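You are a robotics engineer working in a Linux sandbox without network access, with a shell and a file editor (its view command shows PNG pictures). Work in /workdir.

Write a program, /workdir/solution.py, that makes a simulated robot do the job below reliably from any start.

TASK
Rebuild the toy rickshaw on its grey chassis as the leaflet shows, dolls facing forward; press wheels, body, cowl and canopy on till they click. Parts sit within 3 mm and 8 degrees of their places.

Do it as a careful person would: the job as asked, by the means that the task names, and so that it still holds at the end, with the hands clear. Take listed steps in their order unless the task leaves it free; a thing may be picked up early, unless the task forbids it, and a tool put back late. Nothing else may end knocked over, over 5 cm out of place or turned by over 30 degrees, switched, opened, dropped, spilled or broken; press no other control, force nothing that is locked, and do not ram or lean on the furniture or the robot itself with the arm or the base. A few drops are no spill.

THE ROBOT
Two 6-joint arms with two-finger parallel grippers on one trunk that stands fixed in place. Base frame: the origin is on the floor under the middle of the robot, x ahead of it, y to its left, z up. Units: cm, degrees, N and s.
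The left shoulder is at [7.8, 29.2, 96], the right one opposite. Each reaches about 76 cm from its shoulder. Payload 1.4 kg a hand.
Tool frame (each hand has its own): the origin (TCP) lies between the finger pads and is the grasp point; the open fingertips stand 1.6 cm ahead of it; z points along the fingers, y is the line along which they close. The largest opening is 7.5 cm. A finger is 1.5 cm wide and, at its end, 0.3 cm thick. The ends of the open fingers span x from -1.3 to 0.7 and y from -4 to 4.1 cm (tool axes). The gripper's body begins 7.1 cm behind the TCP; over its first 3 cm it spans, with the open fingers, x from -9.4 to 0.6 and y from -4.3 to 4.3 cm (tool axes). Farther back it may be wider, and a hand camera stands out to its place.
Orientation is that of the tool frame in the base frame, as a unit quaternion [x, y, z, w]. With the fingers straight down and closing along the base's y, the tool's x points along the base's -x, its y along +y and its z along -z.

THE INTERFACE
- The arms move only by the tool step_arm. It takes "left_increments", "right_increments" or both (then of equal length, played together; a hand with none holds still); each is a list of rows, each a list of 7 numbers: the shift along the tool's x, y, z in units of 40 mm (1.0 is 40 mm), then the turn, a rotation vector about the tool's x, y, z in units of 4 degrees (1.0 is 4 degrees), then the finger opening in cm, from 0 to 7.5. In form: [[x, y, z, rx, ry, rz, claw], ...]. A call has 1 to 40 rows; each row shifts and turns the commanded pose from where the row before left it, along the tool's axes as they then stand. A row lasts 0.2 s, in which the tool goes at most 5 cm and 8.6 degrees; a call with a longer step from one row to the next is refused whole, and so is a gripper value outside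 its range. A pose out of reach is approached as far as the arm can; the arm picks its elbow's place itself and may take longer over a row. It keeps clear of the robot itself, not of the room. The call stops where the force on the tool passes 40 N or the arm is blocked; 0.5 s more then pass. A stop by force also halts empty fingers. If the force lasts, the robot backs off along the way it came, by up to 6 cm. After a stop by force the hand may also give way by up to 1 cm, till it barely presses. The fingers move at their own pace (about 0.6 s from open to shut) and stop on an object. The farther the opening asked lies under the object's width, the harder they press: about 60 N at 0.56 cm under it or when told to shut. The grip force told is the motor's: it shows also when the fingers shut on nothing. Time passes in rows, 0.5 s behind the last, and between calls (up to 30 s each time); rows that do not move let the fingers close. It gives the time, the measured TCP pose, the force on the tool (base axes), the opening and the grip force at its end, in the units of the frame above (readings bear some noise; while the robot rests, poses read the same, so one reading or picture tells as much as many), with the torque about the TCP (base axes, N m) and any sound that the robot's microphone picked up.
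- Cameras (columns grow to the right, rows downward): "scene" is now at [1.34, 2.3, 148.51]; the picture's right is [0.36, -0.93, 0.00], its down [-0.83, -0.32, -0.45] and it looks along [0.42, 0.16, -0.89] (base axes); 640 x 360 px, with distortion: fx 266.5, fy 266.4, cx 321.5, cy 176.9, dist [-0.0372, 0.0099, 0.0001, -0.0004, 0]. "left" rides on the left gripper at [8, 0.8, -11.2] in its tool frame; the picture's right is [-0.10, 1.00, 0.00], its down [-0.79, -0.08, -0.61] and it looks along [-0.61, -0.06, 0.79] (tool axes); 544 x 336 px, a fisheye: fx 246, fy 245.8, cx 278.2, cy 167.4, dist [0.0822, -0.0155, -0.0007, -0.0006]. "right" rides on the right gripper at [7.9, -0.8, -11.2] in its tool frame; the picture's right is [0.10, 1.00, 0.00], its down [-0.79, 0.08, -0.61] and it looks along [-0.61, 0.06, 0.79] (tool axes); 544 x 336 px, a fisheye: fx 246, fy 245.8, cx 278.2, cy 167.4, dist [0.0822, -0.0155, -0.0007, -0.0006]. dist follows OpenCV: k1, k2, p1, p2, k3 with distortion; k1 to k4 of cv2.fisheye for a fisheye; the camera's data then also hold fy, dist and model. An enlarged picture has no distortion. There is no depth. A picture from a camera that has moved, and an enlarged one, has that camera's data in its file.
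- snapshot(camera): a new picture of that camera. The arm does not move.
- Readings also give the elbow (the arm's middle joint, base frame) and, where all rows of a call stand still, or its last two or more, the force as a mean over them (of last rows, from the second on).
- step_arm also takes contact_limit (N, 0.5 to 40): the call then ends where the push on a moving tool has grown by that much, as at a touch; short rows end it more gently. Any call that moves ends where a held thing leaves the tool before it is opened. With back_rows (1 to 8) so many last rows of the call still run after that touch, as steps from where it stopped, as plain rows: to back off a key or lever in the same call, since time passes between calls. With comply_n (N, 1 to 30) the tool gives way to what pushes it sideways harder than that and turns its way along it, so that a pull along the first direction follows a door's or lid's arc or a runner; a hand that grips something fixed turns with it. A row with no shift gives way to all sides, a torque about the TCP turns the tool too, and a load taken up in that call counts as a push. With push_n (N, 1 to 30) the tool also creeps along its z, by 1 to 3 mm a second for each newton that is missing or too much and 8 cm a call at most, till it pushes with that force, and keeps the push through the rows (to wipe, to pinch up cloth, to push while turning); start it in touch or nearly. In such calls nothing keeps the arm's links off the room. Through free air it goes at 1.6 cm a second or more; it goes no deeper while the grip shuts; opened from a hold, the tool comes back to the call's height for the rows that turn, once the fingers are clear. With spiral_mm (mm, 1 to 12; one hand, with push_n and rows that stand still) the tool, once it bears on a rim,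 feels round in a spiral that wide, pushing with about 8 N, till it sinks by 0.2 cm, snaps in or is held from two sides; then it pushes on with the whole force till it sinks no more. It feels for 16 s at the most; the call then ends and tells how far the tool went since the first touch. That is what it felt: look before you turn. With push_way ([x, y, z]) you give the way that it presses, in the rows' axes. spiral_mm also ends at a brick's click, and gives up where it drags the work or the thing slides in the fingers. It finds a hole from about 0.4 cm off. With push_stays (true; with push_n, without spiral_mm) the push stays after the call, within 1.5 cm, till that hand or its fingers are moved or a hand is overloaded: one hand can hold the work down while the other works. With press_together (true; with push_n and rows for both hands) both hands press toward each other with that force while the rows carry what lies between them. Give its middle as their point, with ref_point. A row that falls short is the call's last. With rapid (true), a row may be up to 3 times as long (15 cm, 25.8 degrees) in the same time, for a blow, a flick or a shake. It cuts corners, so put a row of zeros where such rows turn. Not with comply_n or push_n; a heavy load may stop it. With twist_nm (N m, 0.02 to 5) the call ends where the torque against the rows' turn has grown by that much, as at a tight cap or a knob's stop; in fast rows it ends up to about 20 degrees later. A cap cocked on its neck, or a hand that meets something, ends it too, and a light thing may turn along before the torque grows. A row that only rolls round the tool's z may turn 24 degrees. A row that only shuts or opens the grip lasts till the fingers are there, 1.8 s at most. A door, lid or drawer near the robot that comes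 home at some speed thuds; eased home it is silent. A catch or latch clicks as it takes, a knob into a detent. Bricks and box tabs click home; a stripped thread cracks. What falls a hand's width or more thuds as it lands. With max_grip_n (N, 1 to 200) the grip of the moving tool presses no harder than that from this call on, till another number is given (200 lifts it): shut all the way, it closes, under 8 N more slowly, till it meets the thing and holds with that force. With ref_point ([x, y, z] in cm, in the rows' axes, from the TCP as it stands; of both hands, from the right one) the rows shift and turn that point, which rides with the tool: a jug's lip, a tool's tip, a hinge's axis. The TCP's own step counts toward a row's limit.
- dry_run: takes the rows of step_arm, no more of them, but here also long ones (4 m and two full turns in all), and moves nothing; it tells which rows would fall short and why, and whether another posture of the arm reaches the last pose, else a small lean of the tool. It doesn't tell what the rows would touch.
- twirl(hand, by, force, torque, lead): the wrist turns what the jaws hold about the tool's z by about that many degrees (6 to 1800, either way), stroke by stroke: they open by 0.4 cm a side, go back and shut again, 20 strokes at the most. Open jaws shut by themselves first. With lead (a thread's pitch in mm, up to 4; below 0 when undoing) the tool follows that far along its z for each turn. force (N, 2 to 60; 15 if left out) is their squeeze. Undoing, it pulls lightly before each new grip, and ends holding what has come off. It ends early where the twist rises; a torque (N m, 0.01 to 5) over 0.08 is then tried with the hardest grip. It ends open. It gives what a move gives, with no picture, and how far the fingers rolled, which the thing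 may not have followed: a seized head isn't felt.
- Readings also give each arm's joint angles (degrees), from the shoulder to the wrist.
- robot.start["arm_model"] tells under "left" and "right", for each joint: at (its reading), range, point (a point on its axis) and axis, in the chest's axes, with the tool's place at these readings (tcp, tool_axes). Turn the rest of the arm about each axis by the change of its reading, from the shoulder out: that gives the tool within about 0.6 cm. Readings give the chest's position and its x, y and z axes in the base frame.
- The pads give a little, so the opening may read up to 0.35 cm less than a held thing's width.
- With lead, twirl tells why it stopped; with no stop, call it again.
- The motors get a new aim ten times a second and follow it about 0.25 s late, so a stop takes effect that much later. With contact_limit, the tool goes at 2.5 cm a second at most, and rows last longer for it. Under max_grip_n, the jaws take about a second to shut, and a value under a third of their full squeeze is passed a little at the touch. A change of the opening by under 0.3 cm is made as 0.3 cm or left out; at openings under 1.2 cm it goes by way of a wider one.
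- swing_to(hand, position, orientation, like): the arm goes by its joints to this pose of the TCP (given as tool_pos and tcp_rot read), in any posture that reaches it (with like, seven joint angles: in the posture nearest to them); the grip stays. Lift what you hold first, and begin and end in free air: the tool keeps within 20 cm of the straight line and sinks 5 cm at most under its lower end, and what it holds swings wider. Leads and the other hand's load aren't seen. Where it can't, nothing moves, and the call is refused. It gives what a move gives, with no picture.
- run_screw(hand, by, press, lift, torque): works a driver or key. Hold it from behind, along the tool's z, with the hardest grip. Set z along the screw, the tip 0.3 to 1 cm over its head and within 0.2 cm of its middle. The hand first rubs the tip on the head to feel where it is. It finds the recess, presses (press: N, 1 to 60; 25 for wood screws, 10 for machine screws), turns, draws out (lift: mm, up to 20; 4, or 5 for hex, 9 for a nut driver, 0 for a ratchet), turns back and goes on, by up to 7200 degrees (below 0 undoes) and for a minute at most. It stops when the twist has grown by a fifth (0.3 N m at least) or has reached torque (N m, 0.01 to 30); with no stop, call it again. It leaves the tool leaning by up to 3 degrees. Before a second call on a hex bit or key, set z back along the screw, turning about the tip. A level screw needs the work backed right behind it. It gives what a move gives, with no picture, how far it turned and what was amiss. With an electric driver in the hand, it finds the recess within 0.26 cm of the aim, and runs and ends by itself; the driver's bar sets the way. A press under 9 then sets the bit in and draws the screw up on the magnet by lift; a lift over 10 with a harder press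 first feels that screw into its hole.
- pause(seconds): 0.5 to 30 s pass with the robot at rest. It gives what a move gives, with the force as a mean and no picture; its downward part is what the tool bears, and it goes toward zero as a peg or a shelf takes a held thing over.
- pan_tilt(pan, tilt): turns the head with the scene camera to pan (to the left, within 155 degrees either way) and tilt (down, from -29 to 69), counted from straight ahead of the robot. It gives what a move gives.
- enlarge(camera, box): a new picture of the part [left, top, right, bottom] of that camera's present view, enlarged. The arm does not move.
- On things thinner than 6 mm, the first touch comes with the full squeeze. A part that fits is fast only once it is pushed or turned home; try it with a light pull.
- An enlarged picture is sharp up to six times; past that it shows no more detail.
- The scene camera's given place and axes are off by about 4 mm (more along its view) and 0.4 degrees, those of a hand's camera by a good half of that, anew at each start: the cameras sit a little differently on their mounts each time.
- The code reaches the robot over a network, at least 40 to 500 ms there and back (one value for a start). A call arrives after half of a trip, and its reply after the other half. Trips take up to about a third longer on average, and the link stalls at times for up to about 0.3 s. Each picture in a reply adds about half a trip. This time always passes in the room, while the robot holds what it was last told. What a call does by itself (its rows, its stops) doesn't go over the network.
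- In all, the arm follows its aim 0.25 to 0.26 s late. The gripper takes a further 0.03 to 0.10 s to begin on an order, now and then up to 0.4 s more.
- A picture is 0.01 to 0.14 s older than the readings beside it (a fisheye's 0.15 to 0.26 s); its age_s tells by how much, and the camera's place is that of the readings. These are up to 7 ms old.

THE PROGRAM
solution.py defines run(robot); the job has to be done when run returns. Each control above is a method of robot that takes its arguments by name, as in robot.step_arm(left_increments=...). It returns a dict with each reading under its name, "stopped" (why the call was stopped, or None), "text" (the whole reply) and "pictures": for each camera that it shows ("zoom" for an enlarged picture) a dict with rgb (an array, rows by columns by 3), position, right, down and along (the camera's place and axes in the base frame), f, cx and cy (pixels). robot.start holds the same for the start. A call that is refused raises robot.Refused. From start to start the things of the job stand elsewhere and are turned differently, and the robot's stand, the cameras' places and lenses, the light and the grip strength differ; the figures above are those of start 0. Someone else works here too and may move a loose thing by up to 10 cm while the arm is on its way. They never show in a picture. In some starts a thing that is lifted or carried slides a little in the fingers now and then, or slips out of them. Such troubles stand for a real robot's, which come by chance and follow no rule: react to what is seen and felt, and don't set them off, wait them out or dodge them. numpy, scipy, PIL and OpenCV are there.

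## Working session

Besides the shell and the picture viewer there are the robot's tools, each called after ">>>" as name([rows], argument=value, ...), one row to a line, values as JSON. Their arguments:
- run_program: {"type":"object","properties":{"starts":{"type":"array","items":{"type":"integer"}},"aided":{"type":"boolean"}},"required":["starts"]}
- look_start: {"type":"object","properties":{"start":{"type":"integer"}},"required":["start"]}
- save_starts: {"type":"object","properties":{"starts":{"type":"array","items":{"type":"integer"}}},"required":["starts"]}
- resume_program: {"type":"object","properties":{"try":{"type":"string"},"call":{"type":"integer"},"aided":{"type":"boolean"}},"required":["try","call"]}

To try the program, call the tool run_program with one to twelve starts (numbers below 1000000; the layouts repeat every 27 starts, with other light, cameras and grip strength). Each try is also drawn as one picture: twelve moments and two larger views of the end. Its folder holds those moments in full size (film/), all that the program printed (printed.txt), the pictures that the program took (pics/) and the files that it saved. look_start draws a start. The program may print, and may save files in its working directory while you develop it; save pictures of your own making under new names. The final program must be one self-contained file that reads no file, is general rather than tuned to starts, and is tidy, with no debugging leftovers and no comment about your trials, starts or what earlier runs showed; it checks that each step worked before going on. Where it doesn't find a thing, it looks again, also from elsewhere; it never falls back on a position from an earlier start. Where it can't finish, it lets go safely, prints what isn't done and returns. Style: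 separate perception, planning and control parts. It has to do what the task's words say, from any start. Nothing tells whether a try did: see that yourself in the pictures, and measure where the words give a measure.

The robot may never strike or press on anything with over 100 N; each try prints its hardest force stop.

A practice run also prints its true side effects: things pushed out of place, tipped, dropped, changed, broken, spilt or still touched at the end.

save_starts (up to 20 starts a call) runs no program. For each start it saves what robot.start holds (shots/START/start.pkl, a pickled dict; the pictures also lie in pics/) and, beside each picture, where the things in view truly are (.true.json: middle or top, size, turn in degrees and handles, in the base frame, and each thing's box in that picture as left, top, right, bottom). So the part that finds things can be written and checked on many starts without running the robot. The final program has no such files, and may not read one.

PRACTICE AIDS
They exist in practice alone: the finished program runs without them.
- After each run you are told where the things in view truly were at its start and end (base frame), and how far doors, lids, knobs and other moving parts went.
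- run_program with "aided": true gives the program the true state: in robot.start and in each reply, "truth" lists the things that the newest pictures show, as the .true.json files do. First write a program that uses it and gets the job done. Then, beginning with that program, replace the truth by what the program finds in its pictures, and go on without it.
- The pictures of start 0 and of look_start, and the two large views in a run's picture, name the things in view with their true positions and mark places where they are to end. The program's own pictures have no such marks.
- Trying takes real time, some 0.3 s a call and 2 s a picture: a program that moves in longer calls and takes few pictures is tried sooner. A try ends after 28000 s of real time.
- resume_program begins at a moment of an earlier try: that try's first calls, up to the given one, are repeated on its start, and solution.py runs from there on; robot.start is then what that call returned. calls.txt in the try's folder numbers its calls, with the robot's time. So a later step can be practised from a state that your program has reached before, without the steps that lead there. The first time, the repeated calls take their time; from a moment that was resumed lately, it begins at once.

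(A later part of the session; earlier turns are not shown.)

```bash
cd /workdir && cat src/vision.py src/belief.py src/eyes.py
```

```text
import cv2
import numpy as np
from scipy.ndimage import gaussian_filter1d, maximum_filter1d
from geo import *
from shapes import *


def tones(rgb):
    """Lightness and two colour differences, on a scale that shadows change little."""
    r, g, b = np.moveaxis(np.log(np.asarray(rgb, np.float32) + 40), -1, 0)
    return np.stack([(r + g + b) / 3, (r - g) * 0.9, (b - g) * 0.9], -1)


class Picture:
    """A camera picture with its lens; `pose` is the camera's place as the robot reads it."""

    def __init__(self, data):
        self.rgb = data["rgb"]
        self.pose = pose(data["position"], orthonormal(np.array([data["right"], data["down"], data["along"]]).T))
        self.focal = np.array([data["f"], data.get("fy", data["f"])])
        self.centre = np.array([data["cx"], data["cy"]])
        self.fisheye = np.asarray(data["dist"]) if data.get("model") == "fisheye" else None
        self.size = np.array(self.rgb.shape[1::-1])
        self.tones = tones(cv2.GaussianBlur(self.rgb.astype(np.float32), (0, 0), 0.6))

    def _bend(self, angle):
        return angle * (1 + sum(k * angle ** (2 * i + 2) for i, k in enumerate(self.fisheye)))

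    def pixels(self, points):
        """Pixels of points given in the camera's frame."""
        if self.fisheye is None:
            return points[..., :2] / np.maximum(points[..., 2:], 1e-3) * self.focal + self.centre
        out = np.linalg.norm(points[..., :2], axis=-1, keepdims=True) + 1e-9
        angle = np.minimum(np.arctan2(out, points[..., 2:]), 1.7)
        return points[..., :2] / out * self._bend(angle) * self.focal + self.centre

    def rays(self, pixels):
        """Unit rays, in the camera's frame, through pixels."""
        flat = (np.asarray(pixels, float) - self.centre) / self.focal
        if self.fisheye is None:
            return unit(np.concatenate([flat, np.ones_like(flat[..., :1])], -1))
        bent = np.linalg.norm(flat, axis=-1, keepdims=True) + 1e-9
        angles = np.linspace(0, 1.6, 400)
        angle = np.interp(bent, self._bend(angles), angles)
        return np.concatenate([flat / bent * np.sin(angle), np.cos(angle)], -1)

    def inside(self, pixels, margin=2):
        return np.all((pixels > margin) & (pixels < self.size - 1 - margin), -1)

    def sample(self, pixels, image=None):
        pixels = pixels.astype(np.float32)
        return cv2.remap(self.tones if image is None else image, pixels[..., 0], pixels[..., 1], cv2.INTER_LINEAR,
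                         borderMode=cv2.BORDER_REPLICATE)


def first_hits(placed, rays):
    """Depth and colour of what each ray from the camera meets; `placed` holds (shape, pose in the camera)."""
    depth, colour = np.full(len(rays), np.inf), np.tile(np.array(COLOURS["table"], float), (len(rays), 1))
    for shape, t in placed:
        hit, solid = shape.cast(inv(t)[:3, 3], rays @ t[:3, :3])
        nearer = hit < depth
        depth[nearer], colour[nearer] = hit[nearer], shape.colours[solid[nearer]]
    return depth, colour


class Outline:
    """The edges of a shape that a picture should show, and how well the picture shows an edge beside each."""

    def __init__(self, picture, shape, t, others=(), most=420):
        point = apply(t, shape.point)
        ray = unit(point)
        local = ray @ t[:3, :3]
        facing_a, facing_b = -np.sum(shape.face_a * local, 1), -np.sum(shape.face_b * local, 1)
        rim = facing_a * facing_b < 0
        index = np.flatnonzero(rim | (shape.sharp & (facing_a > 0) & (facing_b > 0)))
        across = np.cross(shape.tangent[index], local[index])
        weight = np.linalg.norm(across, axis=1) * shape.length[index] * shape.trust[index]
        across = unit(across)
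        across *= np.where(np.sum(across * (shape.face_a + shape.face_b)[index], 1) < 0, -1, 1)[:, None]
        normal = across @ t[:3, :3].T
        point = point[index] + normal * shape.radius[index, None]
        keep = np.flatnonzero(picture.inside(picture.pixels(point), 4) & (point[:, 2] > 1) & (weight > 0.01))
        if len(keep) > 2 * most:
            weight *= len(keep) / (2 * most)
            keep = keep[np.linspace(0, len(keep) - 1, 2 * most).astype(int)]
        index, point, normal, weight = index[keep], point[keep], normal[keep], weight[keep]
        distance = np.linalg.norm(point, axis=1)
        rays = unit(np.vstack([point + 0.045 * normal, point - 0.045 * normal]))
        depth, colour = first_hits([(shape, t), *others], rays)
        depth = depth.reshape(2, -1) - distance
        contrast = -np.diff(tones(colour).reshape(2, -1, 3), axis=0)[0]
        distinct = np.linalg.norm(contrast, axis=1) > 0.25
        rim = rim[index]
        seen = (depth[0] > np.where(rim, -0.03, -0.25)) & (depth[1] > -0.45) & (depth[1] < 0.45)
        seen &= distinct | ~rim | (depth[0] > 0.15)
        glancing = rim & shape.sharp[index] & (np.maximum(facing_a, facing_b)[index] < 0.25)
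        weight *= np.where(distinct, 1.0, 0.3) * np.where(glancing, 0.4, 1.0)
        self.index, self.weight, self.distinct, self.rim = index[seen], weight[seen], distinct[seen], rim[seen]
        self.point, self.normal, self.contrast = point[seen], normal[seen], contrast[seen]
        self.local_point, self.local_normal = apply(inv(t), self.point), self.normal @ t[:3, :3]
        self.picture = picture
        self.pixel = picture.pixels(self.point)
        tangent = unit(picture.pixels(self.point + 0.01 * np.cross(self.normal, unit(self.point))) - self.pixel)
        outward = (picture.pixels(self.point + 0.01 * self.normal) - self.pixel) / 0.01
        outward -= tangent * np.sum(outward * tangent, 1, keepdims=True)
        self.scale = np.linalg.norm(outward, axis=1)
        self.tangent, self.outward = tangent, unit(outward)

    def __len__(self):
        return len(self.index)

    def search(self, span):
        """Rates each step, up to `span` pixels to both sides of each point, as a place for its edge."""
        self.span = span = int(np.ceil(span)) + 3
        steps = np.arange(-span, span + 1)
        line = self.pixel[:, None] + steps[:, None] * self.outward[:, None]
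        width = np.clip(0.07 * np.median(self.scale), 1.0, 3.0)
        strips = [self.picture.sample(line + s * width * self.tangent[:, None]) for s in (-1, 0, 1)]
        slope = gaussian_filter1d(sum(strips) / 3, 0.9, axis=1, order=1, mode="nearest")
        plain = np.linalg.norm(slope, axis=2)
        signed = np.einsum("nsc,nc->ns", slope, unit(self.contrast))
        doubt = np.interp(np.linalg.norm(self.contrast, axis=1), [0.25, 0.5, 0.9], [1.0, 0.7, 0.25])
        strength = np.maximum(signed, doubt[:, None] * plain)
        askew = np.linalg.norm(strips[2] - strips[0], axis=2) / (2 * width)
        self.strength = strength
        clear = np.maximum(strength - 0.8 * askew - 0.004, 0)
        full = 0.012 + 0.03 * np.sum(self.contrast ** 2, 1, keepdims=True)
        peak = strength >= maximum_filter1d(strength, 3, axis=1)
        self.rating = np.where(peak & self.picture.inside(line, 1), clear / (clear + full), 0)
        self.rating[:, [0, -1]] = 0
        bend = np.minimum(np.roll(strength, 1, 1) + np.roll(strength, -1, 1) - 2 * strength, -1e-9)
        self.place = steps + np.clip((np.roll(strength, 1, 1) - np.roll(strength, -1, 1)) / (2 * bend), -0.5, 0.5)
        return self

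    def offsets(self, t):
        """How many pixels outward each edge point lies if the shape stands at `t`."""
        moved = apply(t, self.local_point)
        return np.sum((self.picture.pixels(moved) - self.pixel) * self.outward, 1)

    def match(self, offsets, slack):
        """For each point, the way in pixels to its likeliest edge, and that edge's merit."""
        gap = self.place - offsets[:, None]
        merit = self.rating ** 2 * np.exp(-0.5 * (gap / slack) ** 2)
        best = merit.argmax(1)[:, None]
        return np.take_along_axis(gap, best, 1)[:, 0], np.take_along_axis(merit, best, 1)[:, 0]

    def best_shift(self, span, slack):
        """The shift in the picture, within `span` pixels, that brings the most edges into line, and its merit."""
        wide = gaussian_filter1d(self.rating ** 2, slack, axis=1, mode="constant") * slack * 2.5
        grid = np.arange(-np.ceil(span / slack), np.ceil(span / slack) + 1) * slack
        shifts = np.stack(np.meshgrid(grid, grid), -1).reshape(-1, 2)
        shifts = shifts[np.linalg.norm(shifts, axis=1) <= span]
        columns = np.clip(np.rint(self.outward @ shifts.T).astype(int) + self.span, 0, 2 * self.span)
        merit = self.weight @ np.take_along_axis(np.minimum(wide, 0.8), columns, 1) / self.weight.sum()
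        best = np.argmax(merit * (1 - 0.15 * np.sum(shifts ** 2, 1) / span ** 2))
        return shifts[best], merit[best]

    def agreement(self, t=None):
        """The share of the outline that has an edge right on it."""
        gap = self.place - (0 if t is None else self.offsets(t)[:, None])
        slack = np.maximum(1.2, 0.04 * self.scale)[:, None]
        found = np.max(np.minimum(self.rating / 0.45, 1) * (np.abs(gap) < slack), 1)
        return float(self.weight @ found / (self.weight.sum() + 1e-9))


class Fit:
    """The pose in a picture that suits both a shape's edges and a guess with its covariance."""

    def __init__(self, picture, shape, guess, covariance, others=(), finest=0.04):
        self.picture, self.shape, self.guess, self.others = picture, shape, guess, others
        self.pose, self.agreement, self.information = guess, 0.0, np.zeros((6, 6))
        self.stiffness = np.linalg.inv(covariance)
        outline = Outline(picture, shape, guess, others, 200)
        self.extent = outline.weight.sum()
        if len(outline) < 6:
            return
        slopes = self._slopes(outline)
        doubt = np.sqrt(np.average(np.sum(slopes @ covariance * slopes, 1), weights=outline.weight))
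        if doubt > 0.12:
            covariance = self._slide(outline, covariance, min(3.5 * doubt, 4.0))
            doubt = np.sqrt(np.average(np.sum(slopes @ covariance * slopes, 1), weights=outline.weight))
        slack = np.clip(2.0 * doubt, 0.1, 0.5)
        self._settle(slack)
        while slack > finest:
            slack = max(finest, slack * 0.45)
            self._settle(slack)

    def _slopes(self, outline):
        turning = np.cross(outline.local_point, outline.local_normal) * [1, 1, self.shape.alike > 0]
        return np.hstack([outline.local_normal, turning])

    def _slide(self, outline, covariance, span):
        """Moves the shape across the view, by up to `span` cm, onto its edges; gives the covariance that is left."""
        scale = np.median(outline.scale)
        step = max(1.0, span * scale / 14, 0.07 * scale)
        pixels, _ = outline.search(span * scale).best_shift(span * scale, step)
        middle = np.average(outline.point, 0, outline.weight)
        way = self.picture.rays(self.picture.pixels(middle) + pixels) * np.linalg.norm(middle) - middle
        across = np.linalg.svd(middle[None])[2][1:]
        local = across @ self.guess[:3, :3]
        slopes = np.hstack([local, np.cross(apply(inv(self.guess), middle), local)])
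        gain = covariance @ slopes.T @ np.linalg.inv(slopes @ covariance @ slopes.T + np.eye(2) * (step / scale) ** 2)
        self.pose = self.guess @ twist_pose(gain @ across @ way)
        return covariance - gain @ slopes @ covariance

    def _settle(self, slack):
        outline = Outline(self.picture, self.shape, self.pose, self.others)
        self.extent = outline.weight.sum()
        if len(outline) < 6:
            self.agreement = 0.0
            return
        scale = np.median(outline.scale)
        outline.search(max(3.0, 2.5 * slack * scale))
        slopes = np.column_stack([self._slopes(outline), outline.rim]) * outline.scale[:, None]
        swelling = 0.0
        for narrowing in (1.0, 0.8, 0.6, 0.5, 0.4):
            reach = max(0.9, narrowing * slack * scale)
            gap, merit = outline.match(outline.offsets(self.pose) + swelling * slopes[:, 6], reach)
            weight = merit * outline.weight / (0.3 + (0.012 * scale) ** 2 + 0.1 * reach ** 2)
            normal, pull = (slopes.T * weight) @ slopes, slopes.T @ (weight * gap)
            firmness = 1 / (0.012 ** 2 + (0.3 / scale) ** 2)
            normal[6, 6] += firmness
            pull[6] -= firmness * swelling
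            self.information = normal[:6, :6] - np.outer(normal[6, :6], normal[6, :6]) / normal[6, 6]
            normal[:6, :6] += self.stiffness
            pull[:6] -= self.stiffness @ pose_twist(inv(self.guess) @ self.pose)
            step = np.linalg.solve(normal, pull)
            self.pose, swelling = self.pose @ twist_pose(step[:6]), swelling + step[6]
        self.agreement = outline.agreement(self.pose)

    @property
    def surprise(self):
        """How many standard deviations the fit lies from the guess."""
        twist = pose_twist(inv(self.guess) @ self.pose)
        return float(np.sqrt(twist @ self.stiffness @ twist))
import numpy as np
from geo import *
from vision import *


class Belief:
    """One Gaussian over the errors of the arms, the cameras and the things: an extended Kalman filter."""

    def __init__(self):
        self.nodes, self.covariance = [], np.zeros((0, 0))

    def enrol(self, node, covariance):
        start, size = len(self.covariance), len(covariance)
        self.covariance = np.pad(self.covariance, (0, size))
        self.covariance[start:, start:] = covariance
        self.nodes.append(node)
        return slice(start, start + size)

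    def slope(self, a, b):
        """How the pose of `b` as seen from `a` (None: the room) changes with the errors, in the axes of `b`."""
        return b.slope() if a is None else b.slope() - adjoint(inv(b.pose) @ a.pose) @ a.slope()

    def doubt(self, a, b):
        slope = self.slope(a, b)
        return slope @ self.covariance @ slope.T

    def _correct(self, a, b, at, target, noise, information):
        """Moves frame `at` on `b` toward `target` in `a`, as far as the covariances and `noise` let it."""
        total = np.zeros(len(self.covariance))
        for _ in range(3):
            slope = adjoint(inv(at)) @ self.slope(a, b)
            shared = self.covariance @ slope.T
            prior = slope @ shared + noise
            miss = pose_twist(inv(b.pose @ at) @ (target if a is None else a.pose @ target))
            step = shared @ np.linalg.solve(prior, miss + slope @ total) - total
            for node in self.nodes:
                node.nudge(step[node.span])
            total += step
        weight = np.linalg.inv(prior) if information is None else np.linalg.solve(np.eye(6) + information @ prior,
                                                                                  information)
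        self.covariance -= shared @ weight @ shared.T
        self.covariance = (self.covariance + self.covariance.T) / 2

    def tell(self, a, b, expected, cm, degrees, at=np.eye(4)):
        """Takes in that frame `at` on `b` lies at `expected` in `a`, within these spreads."""
        self._correct(a, b, at, expected, spread(cm, degrees), None)

    def absorb(self, camera, thing, fit):
        self._correct(camera, thing, np.eye(4), fit.pose, FIT_NOISE, fit.information)


FIT_NOISE = spread(0.012, 0.2)


class Frame:
    """A pose that is fixed to a parent (None: the room) and known only within some spread."""

    def __init__(self, belief, parent, local, cm, degrees):
        self.belief, self.parent, self.local = belief, parent, local
        self.span = belief.enrol(self, spread(cm, degrees))

    @property
    def pose(self):
        return self.local if self.parent is None else self.parent.pose @ self.local

    def slope(self):
        slope = np.zeros((6, len(self.belief.covariance)))
        if self.parent is not None:
            slope = adjoint(inv(self.local)) @ self.parent.slope()
        slope[:, self.span] += np.eye(6)
        return slope

    def nudge(self, step):
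        self.local = self.local @ twist_pose(step)

    def attach(self, parent):
        """From now on it moves with `parent`."""
        change = np.eye(len(self.belief.covariance))
        change[self.span] = self.belief.slope(parent, self)
        self.belief.covariance = change @ self.belief.covariance @ change.T
        self.parent, self.local = parent, self.pose if parent is None else inv(parent.pose) @ self.pose

    def loosen(self, covariance):
        """It may have moved by so much."""
        self.belief.covariance[self.span, self.span] += covariance

    def place(self, parent, local, covariance):
        """Forgets what was known and starts from a new guess."""
        self.belief.covariance[self.span] = self.belief.covariance[:, self.span] = 0
        self.parent, self.local = parent, local
        self.loosen(covariance)


class Wrist:
    """The true pose of a tool. It differs from the read one by each joint's offset, its give under the arm's weight
    and its play, and by a wobble. Play and wobble are forgotten as the arm moves on."""

    OFFSET, GIVE, PLAY = [1.5, 1.5, 1.5, 2, 2, 3], [0, 0.1, 0.1, 0.4, 0.4, 0.4], [0.09, 0.04, 0.04, 0.08, 0.13, 0.13]
    VARIANCE = np.r_[np.radians([*OFFSET, *GIVE, *PLAY]) ** 2, np.diag(spread(0.08, 0.3))]

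    def __init__(self, belief, chain, read, joints):
        self.belief, self.chain, self.read, self.joints = belief, chain, read, joints
        self.errors = np.zeros(24)
        self.span = belief.enrol(self, np.diag(self.VARIANCE))
        self.nudge(0)

    def offsets(self, joints):
        return np.degrees(self.errors[:6] + self.errors[6:12] * self.chain.weight_torques(joints))

    def nudge(self, step):
        self.errors = self.errors + step
        self.true_joints = self.joints + self.offsets(self.joints) + np.degrees(self.errors[12:18])
        error = inv(self.chain.pose(self.joints)) @ self.chain.pose(self.true_joints)
        self.pose = self.read @ error @ twist_pose(self.errors[18:])

    def slope(self):
        tool, points, axes = self.chain.forward(self.true_joints)
        turns = np.hstack([np.cross(axes, tool[:3, 3] - points) @ tool[:3, :3], axes @ tool[:3, :3]]).T
        slope = np.zeros((6, len(self.belief.covariance)))
        slope[:, self.span] = np.hstack([turns, turns * self.chain.weight_torques(self.joints), turns, np.eye(6)])
        return slope

    def _kept(self, read, joints):
        """The shares of the errors that are left after a move to these readings."""
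        way = np.linalg.norm(read[:3, 3] - self.read[:3, 3]) / 30 + angle_between(read, self.read) / 60
        stirred = min(0.3, 10 * way)
        return np.r_[np.ones(12), np.exp(-np.abs(joints - self.joints) / 0.25 - stirred), np.full(6, np.exp(-way - 0.002))]

    def as_read(self, goal):
        """What the motors will read when the tool truly stands at `goal`."""
        joints = self.chain.inverse(goal)
        joints = joints - self.offsets(joints)
        left = self.errors * self._kept(goal @ inv(self.pose) @ self.read, joints)
        error = inv(self.chain.pose(joints)) @ self.chain.pose(joints + self.offsets(joints) + np.degrees(left[12:18]))
        return goal @ inv(error @ twist_pose(left[18:]))

    def moved_to(self, read, joints):
        kept = self._kept(read, joints)
        self.read, self.joints = read, joints
        self.forget(kept)

    def forget(self, kept):
        covariance = self.belief.covariance
        covariance[self.span] *= kept[:, None]
        covariance[:, self.span] *= kept
        covariance[self.span, self.span] += np.diag((1 - kept ** 2) * self.VARIANCE)
        self.nudge(self.errors * (kept - 1))

    def loosen(self, cm, degrees):
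        """A load may have bent the arm by so much more than its motors tell."""
        wobble = slice(self.span.stop - 6, self.span.stop)
        self.belief.covariance[wobble, wobble] += spread(cm, degrees)
import numpy as np
from geo import *
from rig import *
from plan import *


class Eyes:
    """Measures things in the hands' pictures and tells the belief."""

    def __init__(self, rig):
        self.rig = rig

    def fit(self, picture, hand, thing, extra=0, guess=None):
        view = inv(hand.camera.pose)
        others = [(other.shape, view @ other.pose) for other in self.rig.scenery if other is not thing]
        doubt = self.rig.belief.doubt(hand.camera, thing) + FIT_NOISE + extra
        return Fit(picture, thing.shape, view @ (thing.pose if guess is None else guess), doubt, others)

    def take_in(self, picture, hand, thing):
        """Fits a thing where it is believed to be, or else a little beside that. Tells whether it was seen."""
        fit, extra = self.fit(picture, hand, thing), None
        if fit.agreement < 0.8 and fit.extent > 1.5:
            for cm, degrees in ((0.1, 2), (0.25, 4), (0.6, 8)):
                wider = spread(cm, degrees, pose(thing.shape.middle))
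                second = self.fit(picture, hand, thing, wider)
                if second.agreement > max(fit.agreement + 0.08, 0.6):
                    fit, extra = second, wider
        if fit.agreement < 0.5 or fit.extent < 1.5:
            return False
        if extra is not None:
            thing.loosen(extra)
        self.rig.belief.absorb(hand.camera, thing, fit)
        return True

    def measure(self, hand, things, point=None, radius=None):
        """Takes an enlarged picture about the first thing, or a point, and tells which things were seen in it."""
        point = things[0].middle if point is None else point
        picture = hand.picture(point, radius or things[0].shape.reach + 1.5)
        return [self.take_in(picture, hand, thing) for thing in things]

    def know_fingers(self, hand):
        """Finds how the camera sits on the hand."""
        picture = hand.picture(apply(hand.tool.pose, (0, 0, -0.5)), 6.5)
        fit = self.fit(picture, hand, hand.tool)
        if fit.agreement > 0.6:
            self.rig.belief.absorb(hand.camera, hand.tool, fit)
        return fit.agreement > 0.6
```

```bash
cd /workdir && cat src/plan.py
```

```text
import functools
from collections import namedtuple
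import numpy as np
from scipy.spatial import cKDTree
from scipy.spatial.distance import cdist
from geo import *
from parts import *


def _hand_spheres():
    """Spheres (x, y, z, radius) in the tool frame that stand for the shut hand, and how each moves as it opens."""
    sections, rows = np.array(FINGER_SECTIONS)[::-1], []
    for z in (1.48, 1.25, 0.95, 0.6, 0.2, -0.25, -0.8, -1.4, -2.1, -2.9, -3.8, -4.8, -5.9):
        xf, a, b, xb, c, d = (np.interp(z, sections[:, 0], column) for column in sections.T[1:])
        for s in np.linspace(0, 1, 4 if z > 0.9 else 6):
            inner, outer = a + s * (c - a), b + s * (d - b)
            radius = (outer - inner) / 2
            x = xf - 0.7 * radius + s * (xb - xf + 1.4 * radius)
            rows += [(x, side * (inner + radius), z, radius - 0.03 * min(z, 0), side / 2) for side in (-1, 1)]
    rows += [(x, y, -7.9, 1.9, 0) for x in np.linspace(-8.2, -0.5, 4) for y in np.linspace(-4.2, 4.2, 5)]
    rows += [(x, 0, -12.2, 1.5, 0) for x in (0, 2, 4, 6)]
    rows = np.array([*rows, (8.75, 0, -12.2, 3.0, 0), (-4.4, 0, -12.5, 4.0, 0), (-4.4, 0, -17, 5.0, 0)])
    return rows[:, :4], np.outer(rows[:, 4], (0, 1, 0, 0))


HAND, OPENING = _hand_spheres()


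def moved(t, spheres):
    points = apply(t, spheres[..., :3])
    return np.concatenate([points, np.broadcast_to(spheres[..., 3:], (*points.shape[:-1], 1))], -1)


def hand_spheres(tools, width):
    return moved(tools, HAND + np.multiply.outer(width, OPENING))


def arm_spheres(hand, tools, joints, width, load=None):
    """Spheres in the room for an arm with its hand and the spheres that ride in it."""
    axes = hand.chain.forward(joints)[1]
    links = np.stack([axes[..., a, :] + s * (axes[..., a + 1, :] - axes[..., a, :])
                      for a in (1, 2) for s in (0.25, 0.5, 0.75, 1)], -2)
    links = np.concatenate([links, np.full_like(links[..., :1], 5.5)], -1)
    return np.concatenate([hand_spheres(tools, width), links, *([] if load is None else [moved(tools, load)])], -2)


def lowest(spheres):
    return (spheres[..., 2] - spheres[..., 3]).min(-1)


def gap_between(spheres, others):
    """The gap between each of some sets of spheres and one other set."""
    flat = spheres.reshape(-1, 4)
    gaps = np.full(len(flat), 9.0)
    low, high = others[:, :3].min(0) - 13, others[:, :3].max(0) + 13
    near = np.all((flat[:, :3] > low) & (flat[:, :3] < high), 1)
    gaps[near] = (cdist(flat[near, :3], others[:, :3]) - others[:, 3]).min(1) - flat[near, 3]
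    return gaps.reshape(spheres.shape[:-1]).min(-1)


def in_batches(function, tools, widths):
    widths = np.broadcast_to(widths, len(tools))
    return np.concatenate([[], *(function(tools[i:i + 100], widths[i:i + 100]) for i in range(0, len(tools), 100))])


def penalty(room, ample, least):
    """The cost of having so much room: none if it is ample, endless under the least."""
    return np.where(room < least, np.inf, 4 * np.clip((ample - room) / (ample - least), 0, 1) ** 2)


def reach_cost(hand, tools, *others):
    """How awkward it is for a hand to reach tool poses, and with each the poses that go with it."""
    return penalty(np.min([hand.solve(t)[1] for t in (tools, *others)], 0), 20, 3)


class Room:
    """What a hand has to keep clear of, as things stand now; with `alone`, the other arm is thought away."""

    def __init__(self, hand, ignore=(), alone=False):
        rig, mate = hand.rig, hand.rig.other(hand)
        self.hand, self.level = hand, rig.level
        self.placed = [(thing.shape, thing.pose) for thing in rig.things if thing.found and thing not in ignore
                       and thing.holder is not hand and not (alone and thing.holder)]
        self.mate = None if alone else arm_spheres(mate, mate.tool.pose, mate.joints, mate.width)
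        self.load = hand.load_spheres()

    def gaps(self, tools, width, load=None, table=True):
        """The least clearance of the arm at each pose, up to 2 cm."""
        spheres = arm_spheres(self.hand, tools, self.hand.solve(tools)[0], width, load)
        flat = spheres[..., :3].reshape(-1, 3)
        low, high = flat.min(0), flat.max(0)
        gaps = [shape.gap(t, spheres) for shape, t in self.placed
                if norm(apply(t, shape.middle) - np.clip(apply(t, shape.middle), low, high)) < shape.reach + 7]
        gaps.append(np.minimum(lowest(spheres) - self.level + (0 if table else 0.7), 2))
        return np.min(gaps if self.mate is None else [*gaps, gap_between(spheres, self.mate)], 0)

    def crowding(self, costs, tools, widths):
        """Adds to the finite costs of grasping at tool poses what the nearness of things costs."""
        costs, open_ = costs.copy(), np.flatnonzero(np.isfinite(costs))
        gaps = functools.partial(self.gaps, table=False)
        added = penalty(in_batches(gaps, tools[open_], widths[open_] + SPARE), 0.7, 0.02)
        tight = open_[added > 3]
        added[added > 3] = 3 + penalty(in_batches(gaps, tools[tight], widths[tight] + TIGHT), 0.7, -0.03)
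        costs[open_] += added
        return costs

    def opening(self, tool, width):
        """How wide the fingers may open about something of this width."""
        return min(7.5, width + np.clip(SPARE + 2 * self.gaps(tool, width + SPARE, table=False) - 0.4, TIGHT, SPARE))

    def route(self, goal, width, margin=1.5):
        """Poses that lead clear of everything to `goal`, or None."""
        hand = self.hand
        start, (end, leeway) = hand.joints, hand.solve(goal)
        if leeway < 0:
            return None
        ends = hand.chain.pose(np.array([start, end]))
        tight = self.gaps(ends, width, self.load)
        for vias in self._detours(start, end):
            corners = [start, *vias, end]
            poses = hand.chain.pose(np.vstack([np.linspace(a, b, 2 + int(np.abs(b - a) @ [1, 1, 0.8, 0.5, 0.4, 0.3] / 3))[1:]
                                               for a, b in zip(corners, corners[1:])]))
            needs = np.minimum(margin, np.min(tight - 0.1 + 0.2 * cdist(poses[:, :3, 3], ends[:, :3, 3]), 1))
            if all(np.all(self.gaps(poses[part], width, self.load) >= needs[part]) for part in (slice(0, None, 6), slice(None))):
                return [*poses[:-1], goal]
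        return None

    def raised(self, joints, height):
        """Joint angles with the tool higher up, and nearer to the shoulder where it has to be."""
        t = self.hand.chain.pose(joints)
        inward = unit((self.hand.chain.base - t[:3, 3]) * [1, 1, 0])
        found, leeway = self.hand.solve(pose(np.outer([0, 2, 5, 9, 14], inward) + height * UP) @ t)
        return found[np.argmax(leeway > 1)] if leeway.max() > 1 else joints

    def drawn_back(self, joints, distance):
        found, leeway = self.hand.solve(self.hand.chain.pose(joints) @ shift(z=-distance))
        return found if leeway > 1 else joints

    def _detours(self, start, end):
        yield []
        for way in (3, 7, 14):
            for aside in (self.raised, self.drawn_back):
                first, last = aside(start, way), aside(end, way)
                yield from ([first], [last], [first, last])
        random = np.random.default_rng(0)
        for _ in range(80):
            first, last = (random.choice([self.raised, self.drawn_back])(q, random.uniform(2, 14)) for q in (start, end))
            middle = first + (last - first) * random.uniform(0, 1, 6) + random.normal(0, 1, 6) * [15, 0, 0, 0, 10, 20]
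            middle = self.raised(middle + [0, -random.uniform(0, 30), 0, 0, 0, 0], random.uniform(0, 8))
            if self.hand.chain.leeway(middle) > 2:
                yield [first, middle, last]


Grasps = namedtuple("Grasps", "pose width cost")  # tool poses in a thing's frame, with what belongs to each
SPARE, TIGHT = 1.0, 0.45  # by how much the fingers open wider than what they take, with room and without
PAD_POINTS = [(0.25, 1.34, 5.0), (0.27, 1.22, 2.0), (-0.1, 1.22, 2.5), (0, 1.05, 1.0), (-0.12, 0.62, 0.3), (-0.25, 0.17, 0.0)]


@functools.lru_cache(maxsize=32)
def grasps_of(shape):
    """Every way to close the fingers on a shape's pinches without touching it elsewhere."""
    poses, widths, costs = [], [], []
    for middle, axis, width, cost in shape.pinches:
        for sign in (1, -1):
            closing = sign * direction(axis)
            first = pose(middle, frame_along(-UP if abs(closing[2]) < 0.5 else (1, 0, 0), closing))
            for x, z, shallowness in PAD_POINTS:
                poses += list(first @ turn("y", np.arange(0, 360, 9)) @ shift(-x, 0, -z))
                widths += [width] * 40
                costs += [cost + shallowness] * 40
    poses, widths, costs = np.array(poses), np.array(widths), np.array(costs)
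    free = in_batches(lambda tools, width: shape.gap(np.eye(4), hand_spheres(tools, width + 0.4)), poses, widths) > 0.05
    return Grasps(poses[free], widths[free], costs[free])


def lean(tools):
    """By how many degrees tools point away from straight down."""
    return angle_to(tools[..., :3, 2], -UP)


def visit_costs(hand, shape, grasps, places):
    """For each place and grasp, how awkward it is to have the hand there. At all places the shape lies alike."""
    support = apply(places[0], shape.corners)[:, 2].min()
    clear = np.flatnonzero(lowest(hand_spheres(places[0] @ grasps.pose, grasps.width + SPARE)) > support + 0.04)
    costs = np.full((len(places), len(grasps.pose)), np.inf)
    for row, place in zip(costs, places):
        tools = place @ grasps.pose[clear]
        row[clear] = reach_cost(hand, tools, tools @ shift(z=-3), shift(z=2.5) @ tools) + (lean(tools) / 40) ** 2
    return costs


Step = namedtuple("Step", "kind hand grasp width place")


class Ways:
    """Finds the cheapest chain of takes, puts and handovers that ends in a grasp fit for a purpose.
    `purpose(hand, grasps)` gives each grasp's cost for it. A state is a hand together with a grasp."""

    PUT, PASS = 6.0, 16.0

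    def __init__(self, rig, thing, purpose, hands):
        self.rig, self.thing, self.hands = rig, thing, hands
        self.spin, self.holder = thing.free_spin(), thing.holder
        poses, widths, costs = grasps_of(thing.shape)
        poses = self.spin @ poses
        if self.holder:
            poses, widths, costs = np.r_[poses, [inv(thing.local)]], np.r_[widths, self.holder.width + 0.09], np.r_[costs, np.inf]
        self.grasps, self.count = Grasps(poses, widths, costs), len(poses)
        self.grip_costs = np.concatenate([costs + thing.misses(hand, poses) for hand in hands])
        self.end_costs = np.concatenate([purpose(hand, self.grasps) for hand in hands])
        self.rooms = [Room(hand, thing.members, alone=True) for hand in hands]
        self.places, self.place_costs, self.visits = np.zeros((0, 4, 4)), np.zeros(0), np.zeros((0, len(self.grip_costs)))
        self.handy, self.passes, self.checked = [], None, set()
        if self.holder:
            self.start = np.full(len(self.grip_costs), np.inf)
            self.start[(hands.index(self.holder) + 1) * self.count - 1] = 0
        else:
            self.start = self._crowded(thing.pose, self._visits(thing.pose[None])[0]) + self.grip_costs

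    def next_step(self):
        """What to do now; None if there is no way."""
        for widen, good_enough in ((None, self.PUT + 3), (self._add_places, self.PASS + 12), (self._add_passes, np.inf)):
            if widen:
                widen()
            cost, states, vias = self._cheapest()
            while cost < good_enough and not self._confirm(states, vias):
                cost, states, vias = self._cheapest()
            if cost < good_enough:
                self.cost, self.plan = cost, (states, vias)
                if not self.holder or not vias:
                    return self._step("keep" if self.holder else "take", states[0])
                if vias[0] >= 0:
                    return self._step("put", states[0], self.places[vias[0]])
                return self._step("pass", states[1], self._meeting(*states[:2]))
        return None

    def _step(self, kind, state, place=None):
        hand, grasp = divmod(state, self.count)
        return Step(kind, self.hands[hand], self.grasps.pose[grasp], self.grasps.width[grasp], place)

    def _visits(self, places):
        return np.hstack([visit_costs(hand, self.thing.shape, self.grasps, places) for hand in self.hands])

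    def _crowded(self, place, costs):
        return np.concatenate([room.crowding(part, place @ self.grasps.pose, self.grasps.width)
                               for room, part in zip(self.rooms, costs.reshape(len(self.hands), -1))])

    def _add_places(self):
        for rest, steadiness in self.thing.shape.rests:
            places, costs = free_places(self.rig, self.thing, rest @ inv(self.spin)) if steadiness >= 8 else ([], [])
            if len(places):
                self.places, self.visits = np.r_[self.places, places], np.r_[self.visits, self._visits(places)]
                self.place_costs = np.r_[self.place_costs, costs + self.PUT + penalty(steadiness, 18, 8) / 2]

    def _add_passes(self):
        if len(self.hands) == 2:
            firm = np.flatnonzero(self.grasps.cost < 3.5)
            self.handy = np.union1d(np.random.default_rng(0).permutation(firm)[:500], [self.count - 1])
            along = self.grasps.pose[self.handy, :3, 2]
            self.passes = np.where(along @ along.T < 0.3, self.PASS, np.inf)

    def _cheapest(self):
        """The cost, the states, and between them the places (-1 for a handover) of the best way, as far as known."""
        costs, trail, best, everyone = self.start, [], (np.inf, [], []), np.arange(len(self.start))
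        for _ in range(4):
            states, vias = [int(np.argmin(costs + self.end_costs))], []
            if (costs + self.end_costs)[states[0]] < best[0]:
                cost = (costs + self.end_costs)[states[0]]
                for before, via in trail[::-1]:
                    states, vias = [int(before[states[0]]), *states], [int(via[states[0]]), *vias]
                best = cost, states, vias
            if not len(self.places) or costs.min() + self.PUT >= best[0]:
                break
            putting = self.visits + costs
            taking = self.visits + (putting.min(1) + self.place_costs)[:, None]
            via = taking.argmin(0)
            before, reached = putting.argmin(1)[via], taking[via, everyone]
            for giver in range(2 if len(self.handy) else 0):
                givers, takers = self.handy + giver * self.count, self.handy + (1 - giver) * self.count
                passing = self.passes + costs[givers, None]
                better = passing.min(0) < reached[takers]
                takers = takers[better]
                reached[takers], before[takers], via[takers] = passing.min(0)[better], givers[passing.argmin(0)[better]], -1
            costs = reached + self.grip_costs
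            trail.append((before, via))
        return best

    def _confirm(self, states, vias):
        """Looks closer at the first leg that was only thought to be free; tells whether all of them were known."""
        for giver, taker, via in zip(states, states[1:], vias):
            if via >= 0:
                if via not in self.checked:
                    self.checked.add(via)
                    self.visits[via] = self._crowded(self.places[via], self.visits[via])
                    return False
                continue
            pair = np.searchsorted(self.handy, [giver % self.count, taker % self.count])
            for grasp in pair:
                if (grasp,) not in self.checked:
                    self.checked.add((grasp,))
                    open_ = np.flatnonzero(np.isfinite(self.passes[grasp]))
                    poses, widths, _ = (column[self.handy] for column in self.grasps)
                    gaps = gripper(round(widths[grasp] + 0.4, 1)).gap(poses[grasp], hand_spheres(poses[open_], widths[open_] + 0.5))
                    self.passes[grasp, open_] = self.passes[open_, grasp] = self.PASS + 2 * penalty(gaps, 0.9, 0.15)
                    return False
            if self._meeting(giver, taker) is None:
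                self.passes[tuple(pair)] = np.inf
                return False
        return True

    def _meeting(self, *states):
        middle = pose(self.thing.shape.middle)
        sides = [(step.hand, inv(middle) @ step.grasp, step.width + SPARE) for step in (self._step(None, s) for s in states)]
        found = meeting(self.rig, *sides, 180, self.thing.shape.reach)
        return None if found is None else found[1] @ inv(middle)


def meeting(rig, first, second, slant, reach):
    """A place over the table where two hands can work on one thing, and its cost. Each side is a hand, its tool's
    pose in the frame that is sought, and its opening. That frame's z slants by so many degrees at most."""
    random, count = np.random.default_rng(0), 12000
    turns = turn("z", random.uniform(0, 360, count))
    turns = turns @ turn("x", np.degrees(np.arccos(random.uniform(np.cos(np.radians(slant)), 1, count))))
    turns = turns @ turn("z", random.uniform(0, 360, count))
    offsets = random.uniform((-4, -10, 3), (12, 10, 24), (count, 3))
    frames = pose(rig.site[:3, 3] + offsets) @ turns
    costs = offsets[:, 2] / 4 + norm(offsets[:, :2]) / 8 + 2 * (angle_to(frames[:, :3, 2], UP) / slant) ** 2
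    for hand, tool, _ in (first, second):
        frames, costs = frames[np.isfinite(costs)], costs[np.isfinite(costs)]
        costs = costs + 2 * penalty(np.min([hand.solve(frames @ tool @ shift(z=z))[1] for z in (0, -4)], 0), 25, 7)
    order = np.argsort(costs)[:min(120, np.isfinite(costs).sum())]
    ball = np.array([[0, 0, 0, reach]])
    for batch in (order[start:start + 15] for start in range(0, len(order), 15)):
        gaps = [Room(hand, alone=True).gaps(frames[batch] @ tool, width, moved(inv(tool), ball)) for hand, tool, width in (first, second)]
        for index in batch[np.min(gaps, 0) > 1.8]:
            arms = [arm_spheres(hand, frames[index] @ tool, hand.solve(frames[index] @ tool)[0], width)
                    for hand, tool, width in (first, second)]
            if min(gap_between(a[a[:, 3] > 1.4], b) for a, b in (arms, arms[::-1])) > 0.8:
                return costs[index], frames[index]
    return None


SIGHTS = np.array([turn("z", azimuth) @ turn("y", 90 + dip) for dip in (12, 24, 36, 50, 65, 85)
                   for azimuth in range(0, 360, 15 if dip < 60 else 40)])


def viewpoints(hand, point, wish, distances, room):
    """Free poses of the tool from which its camera sees a point past the fingers, the best first.
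    `wish(directions)` tells what each direction of sight costs; the later distances cost more."""
    sights, axes = SIGHTS[:, :3, 2], (SIGHTS @ (turn("z", np.arange(0, 360, 24)) @ turn("y", 21))[:, None])[..., :3, :3]
    tools = pose(point - np.multiply.outer(distances, sights)[:, None] - axes @ hand.camera.local[:3, 3], axes)
    joints, leeway = hand.solve(tools)
    costs = wish(sights) + penalty(leeway, 15, 3) + np.abs(joints - hand.joints) @ [1, 1, 0.7, 0.5, 0.5, 0.3] / 80
    costs += penalty(tools[..., 0, 3] - hand.chain.base[0], 20, 10)
    costs, tools = (costs + 1.2 * np.arange(len(distances))[:, None, None]).ravel(), tools.reshape(-1, 4, 4)
    order = np.argsort(costs)[:min(1500, np.isfinite(costs).sum())]
    for batch in (order[start:start + 40] for start in range(0, len(order), 40)):
        yield from tools[batch[room.gaps(tools[batch], hand.width, room.load) > 1.7]]


def hidden(points, sights, placed):
    """For each direction of sight, the share of some points that shapes at their poses would hide."""
    lines = points[:, None] - np.multiply.outer(np.arange(1.0, 14, 0.7), sights).transpose(1, 0, 2)[:, None]
    lines = np.concatenate([lines, np.full_like(lines[..., :1], 0.2)], -1)
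    return np.mean(np.min([shape.gap(t, lines, 0.1) for shape, t in placed], 0) < 0, 1)


GROUND = np.stack(np.meshgrid(np.arange(14.0, 100), np.arange(-65.0, 95), indexing="ij"), -1)


def on_ground(chart, points):
    """Looks points up in a chart that has a value for each point of the ground."""
    cells = np.clip(np.rint(points[..., :2] - GROUND[0, 0]).astype(int), 0, np.array(chart.shape) - 1)
    return chart[cells[..., 0], cells[..., 1]]


def free_room(rig, ignore):
    """Charts of how far the table's edge or the nearest thing is, and of where a tray is."""
    points, room, on_tray = np.dstack([GROUND, np.full(rig.ground.shape, rig.level)]), rig.ground, np.zeros(rig.ground.shape, bool)
    for thing in rig.things:
        if thing.found and not thing.holder and thing not in ignore:
            if thing.shape.reach < 15:
                gaps = cKDTree(apply(thing.pose, thing.shape.skin[:, :3])[:, :2]).query(GROUND)[0] - 0.5
            else:
                beyond = np.abs(apply(inv(thing.pose), points)[..., :2]) - thing.shape.high[:2]
                gaps = norm(np.maximum(beyond, 0))
                if thing.shape is TRAY:
                    on_tray |= gaps == 0
                    gaps = np.maximum(gaps, -beyond.max(-1) - 0.8)
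            room = np.minimum(room, gaps)
    return room, on_tray


def distances_out(rig, points):
    """How far points lie from each arm's base, along the table."""
    return np.array([norm((points - hand.chain.base)[..., :2]) for hand in rig.hands])


def free_frames(rig, thing, size, trays):
    """Level frames on the table or a tray, by spot and heading, and the room about a footprint of this half size."""
    room, on_tray = free_room(rig, thing.members)
    spots = GROUND[(room > size.min() + 1) & (trays | ~on_tray)]
    spots = np.column_stack([spots, rig.level + TRAY_FLOOR * on_ground(on_tray, spots)])
    spots = spots[distances_out(rig, spots).min(0) < 56]
    frames = pose(spots)[:, None] @ turn("z", np.arange(0, 360, 20))
    footprint = np.stack(np.meshgrid(*(np.linspace(-s, s, int(s / 1.3) + 2) for s in size), 0), -1).reshape(-1, 3)
    return frames, on_ground(room, apply(frames, footprint)).min(-1)


def free_places(rig, thing, rest):
    """Where a thing can be laid in a rest, and the costs: for each heading, a place for both hands and one for each."""
    frames, room = free_frames(rig, thing, np.abs(apply(rest, thing.shape.corners)[:, :2]).max(0), True)
    stretch = np.maximum(np.abs(distances_out(rig, frames[..., :3, 3]) - 40) - 4, 0) / 3
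    costs = penalty(room, 5, 1.2) + norm((frames - rig.site)[..., :3, 3]) / 30
    best = np.zeros(costs.shape, bool)
    for each in (*stretch, stretch.max(0)) if len(frames) else ():
        best[(costs + each).argmin(0), np.arange(costs.shape[1])] = True
    best &= np.isfinite(costs)
    return frames[best] @ rest, costs[best]


def sites(rig, chassis):
    """Level poses on the bare table for the middle of the vehicle, some for each heading, and their costs."""
    frames, room = free_frames(rig, chassis, np.array([8.2, 3.7]), False)
    distances = distances_out(rig, frames[..., :3, 3])
    costs = 2 * penalty(room, 7, 1.5) + (np.maximum(distances - 46, 0) + np.maximum(34 - distances, 0)).sum(0) / 2
    best = np.isfinite(costs) & (np.argsort(np.argsort(costs, 0), 0) < 8)
    return frames[best], costs[best]
```

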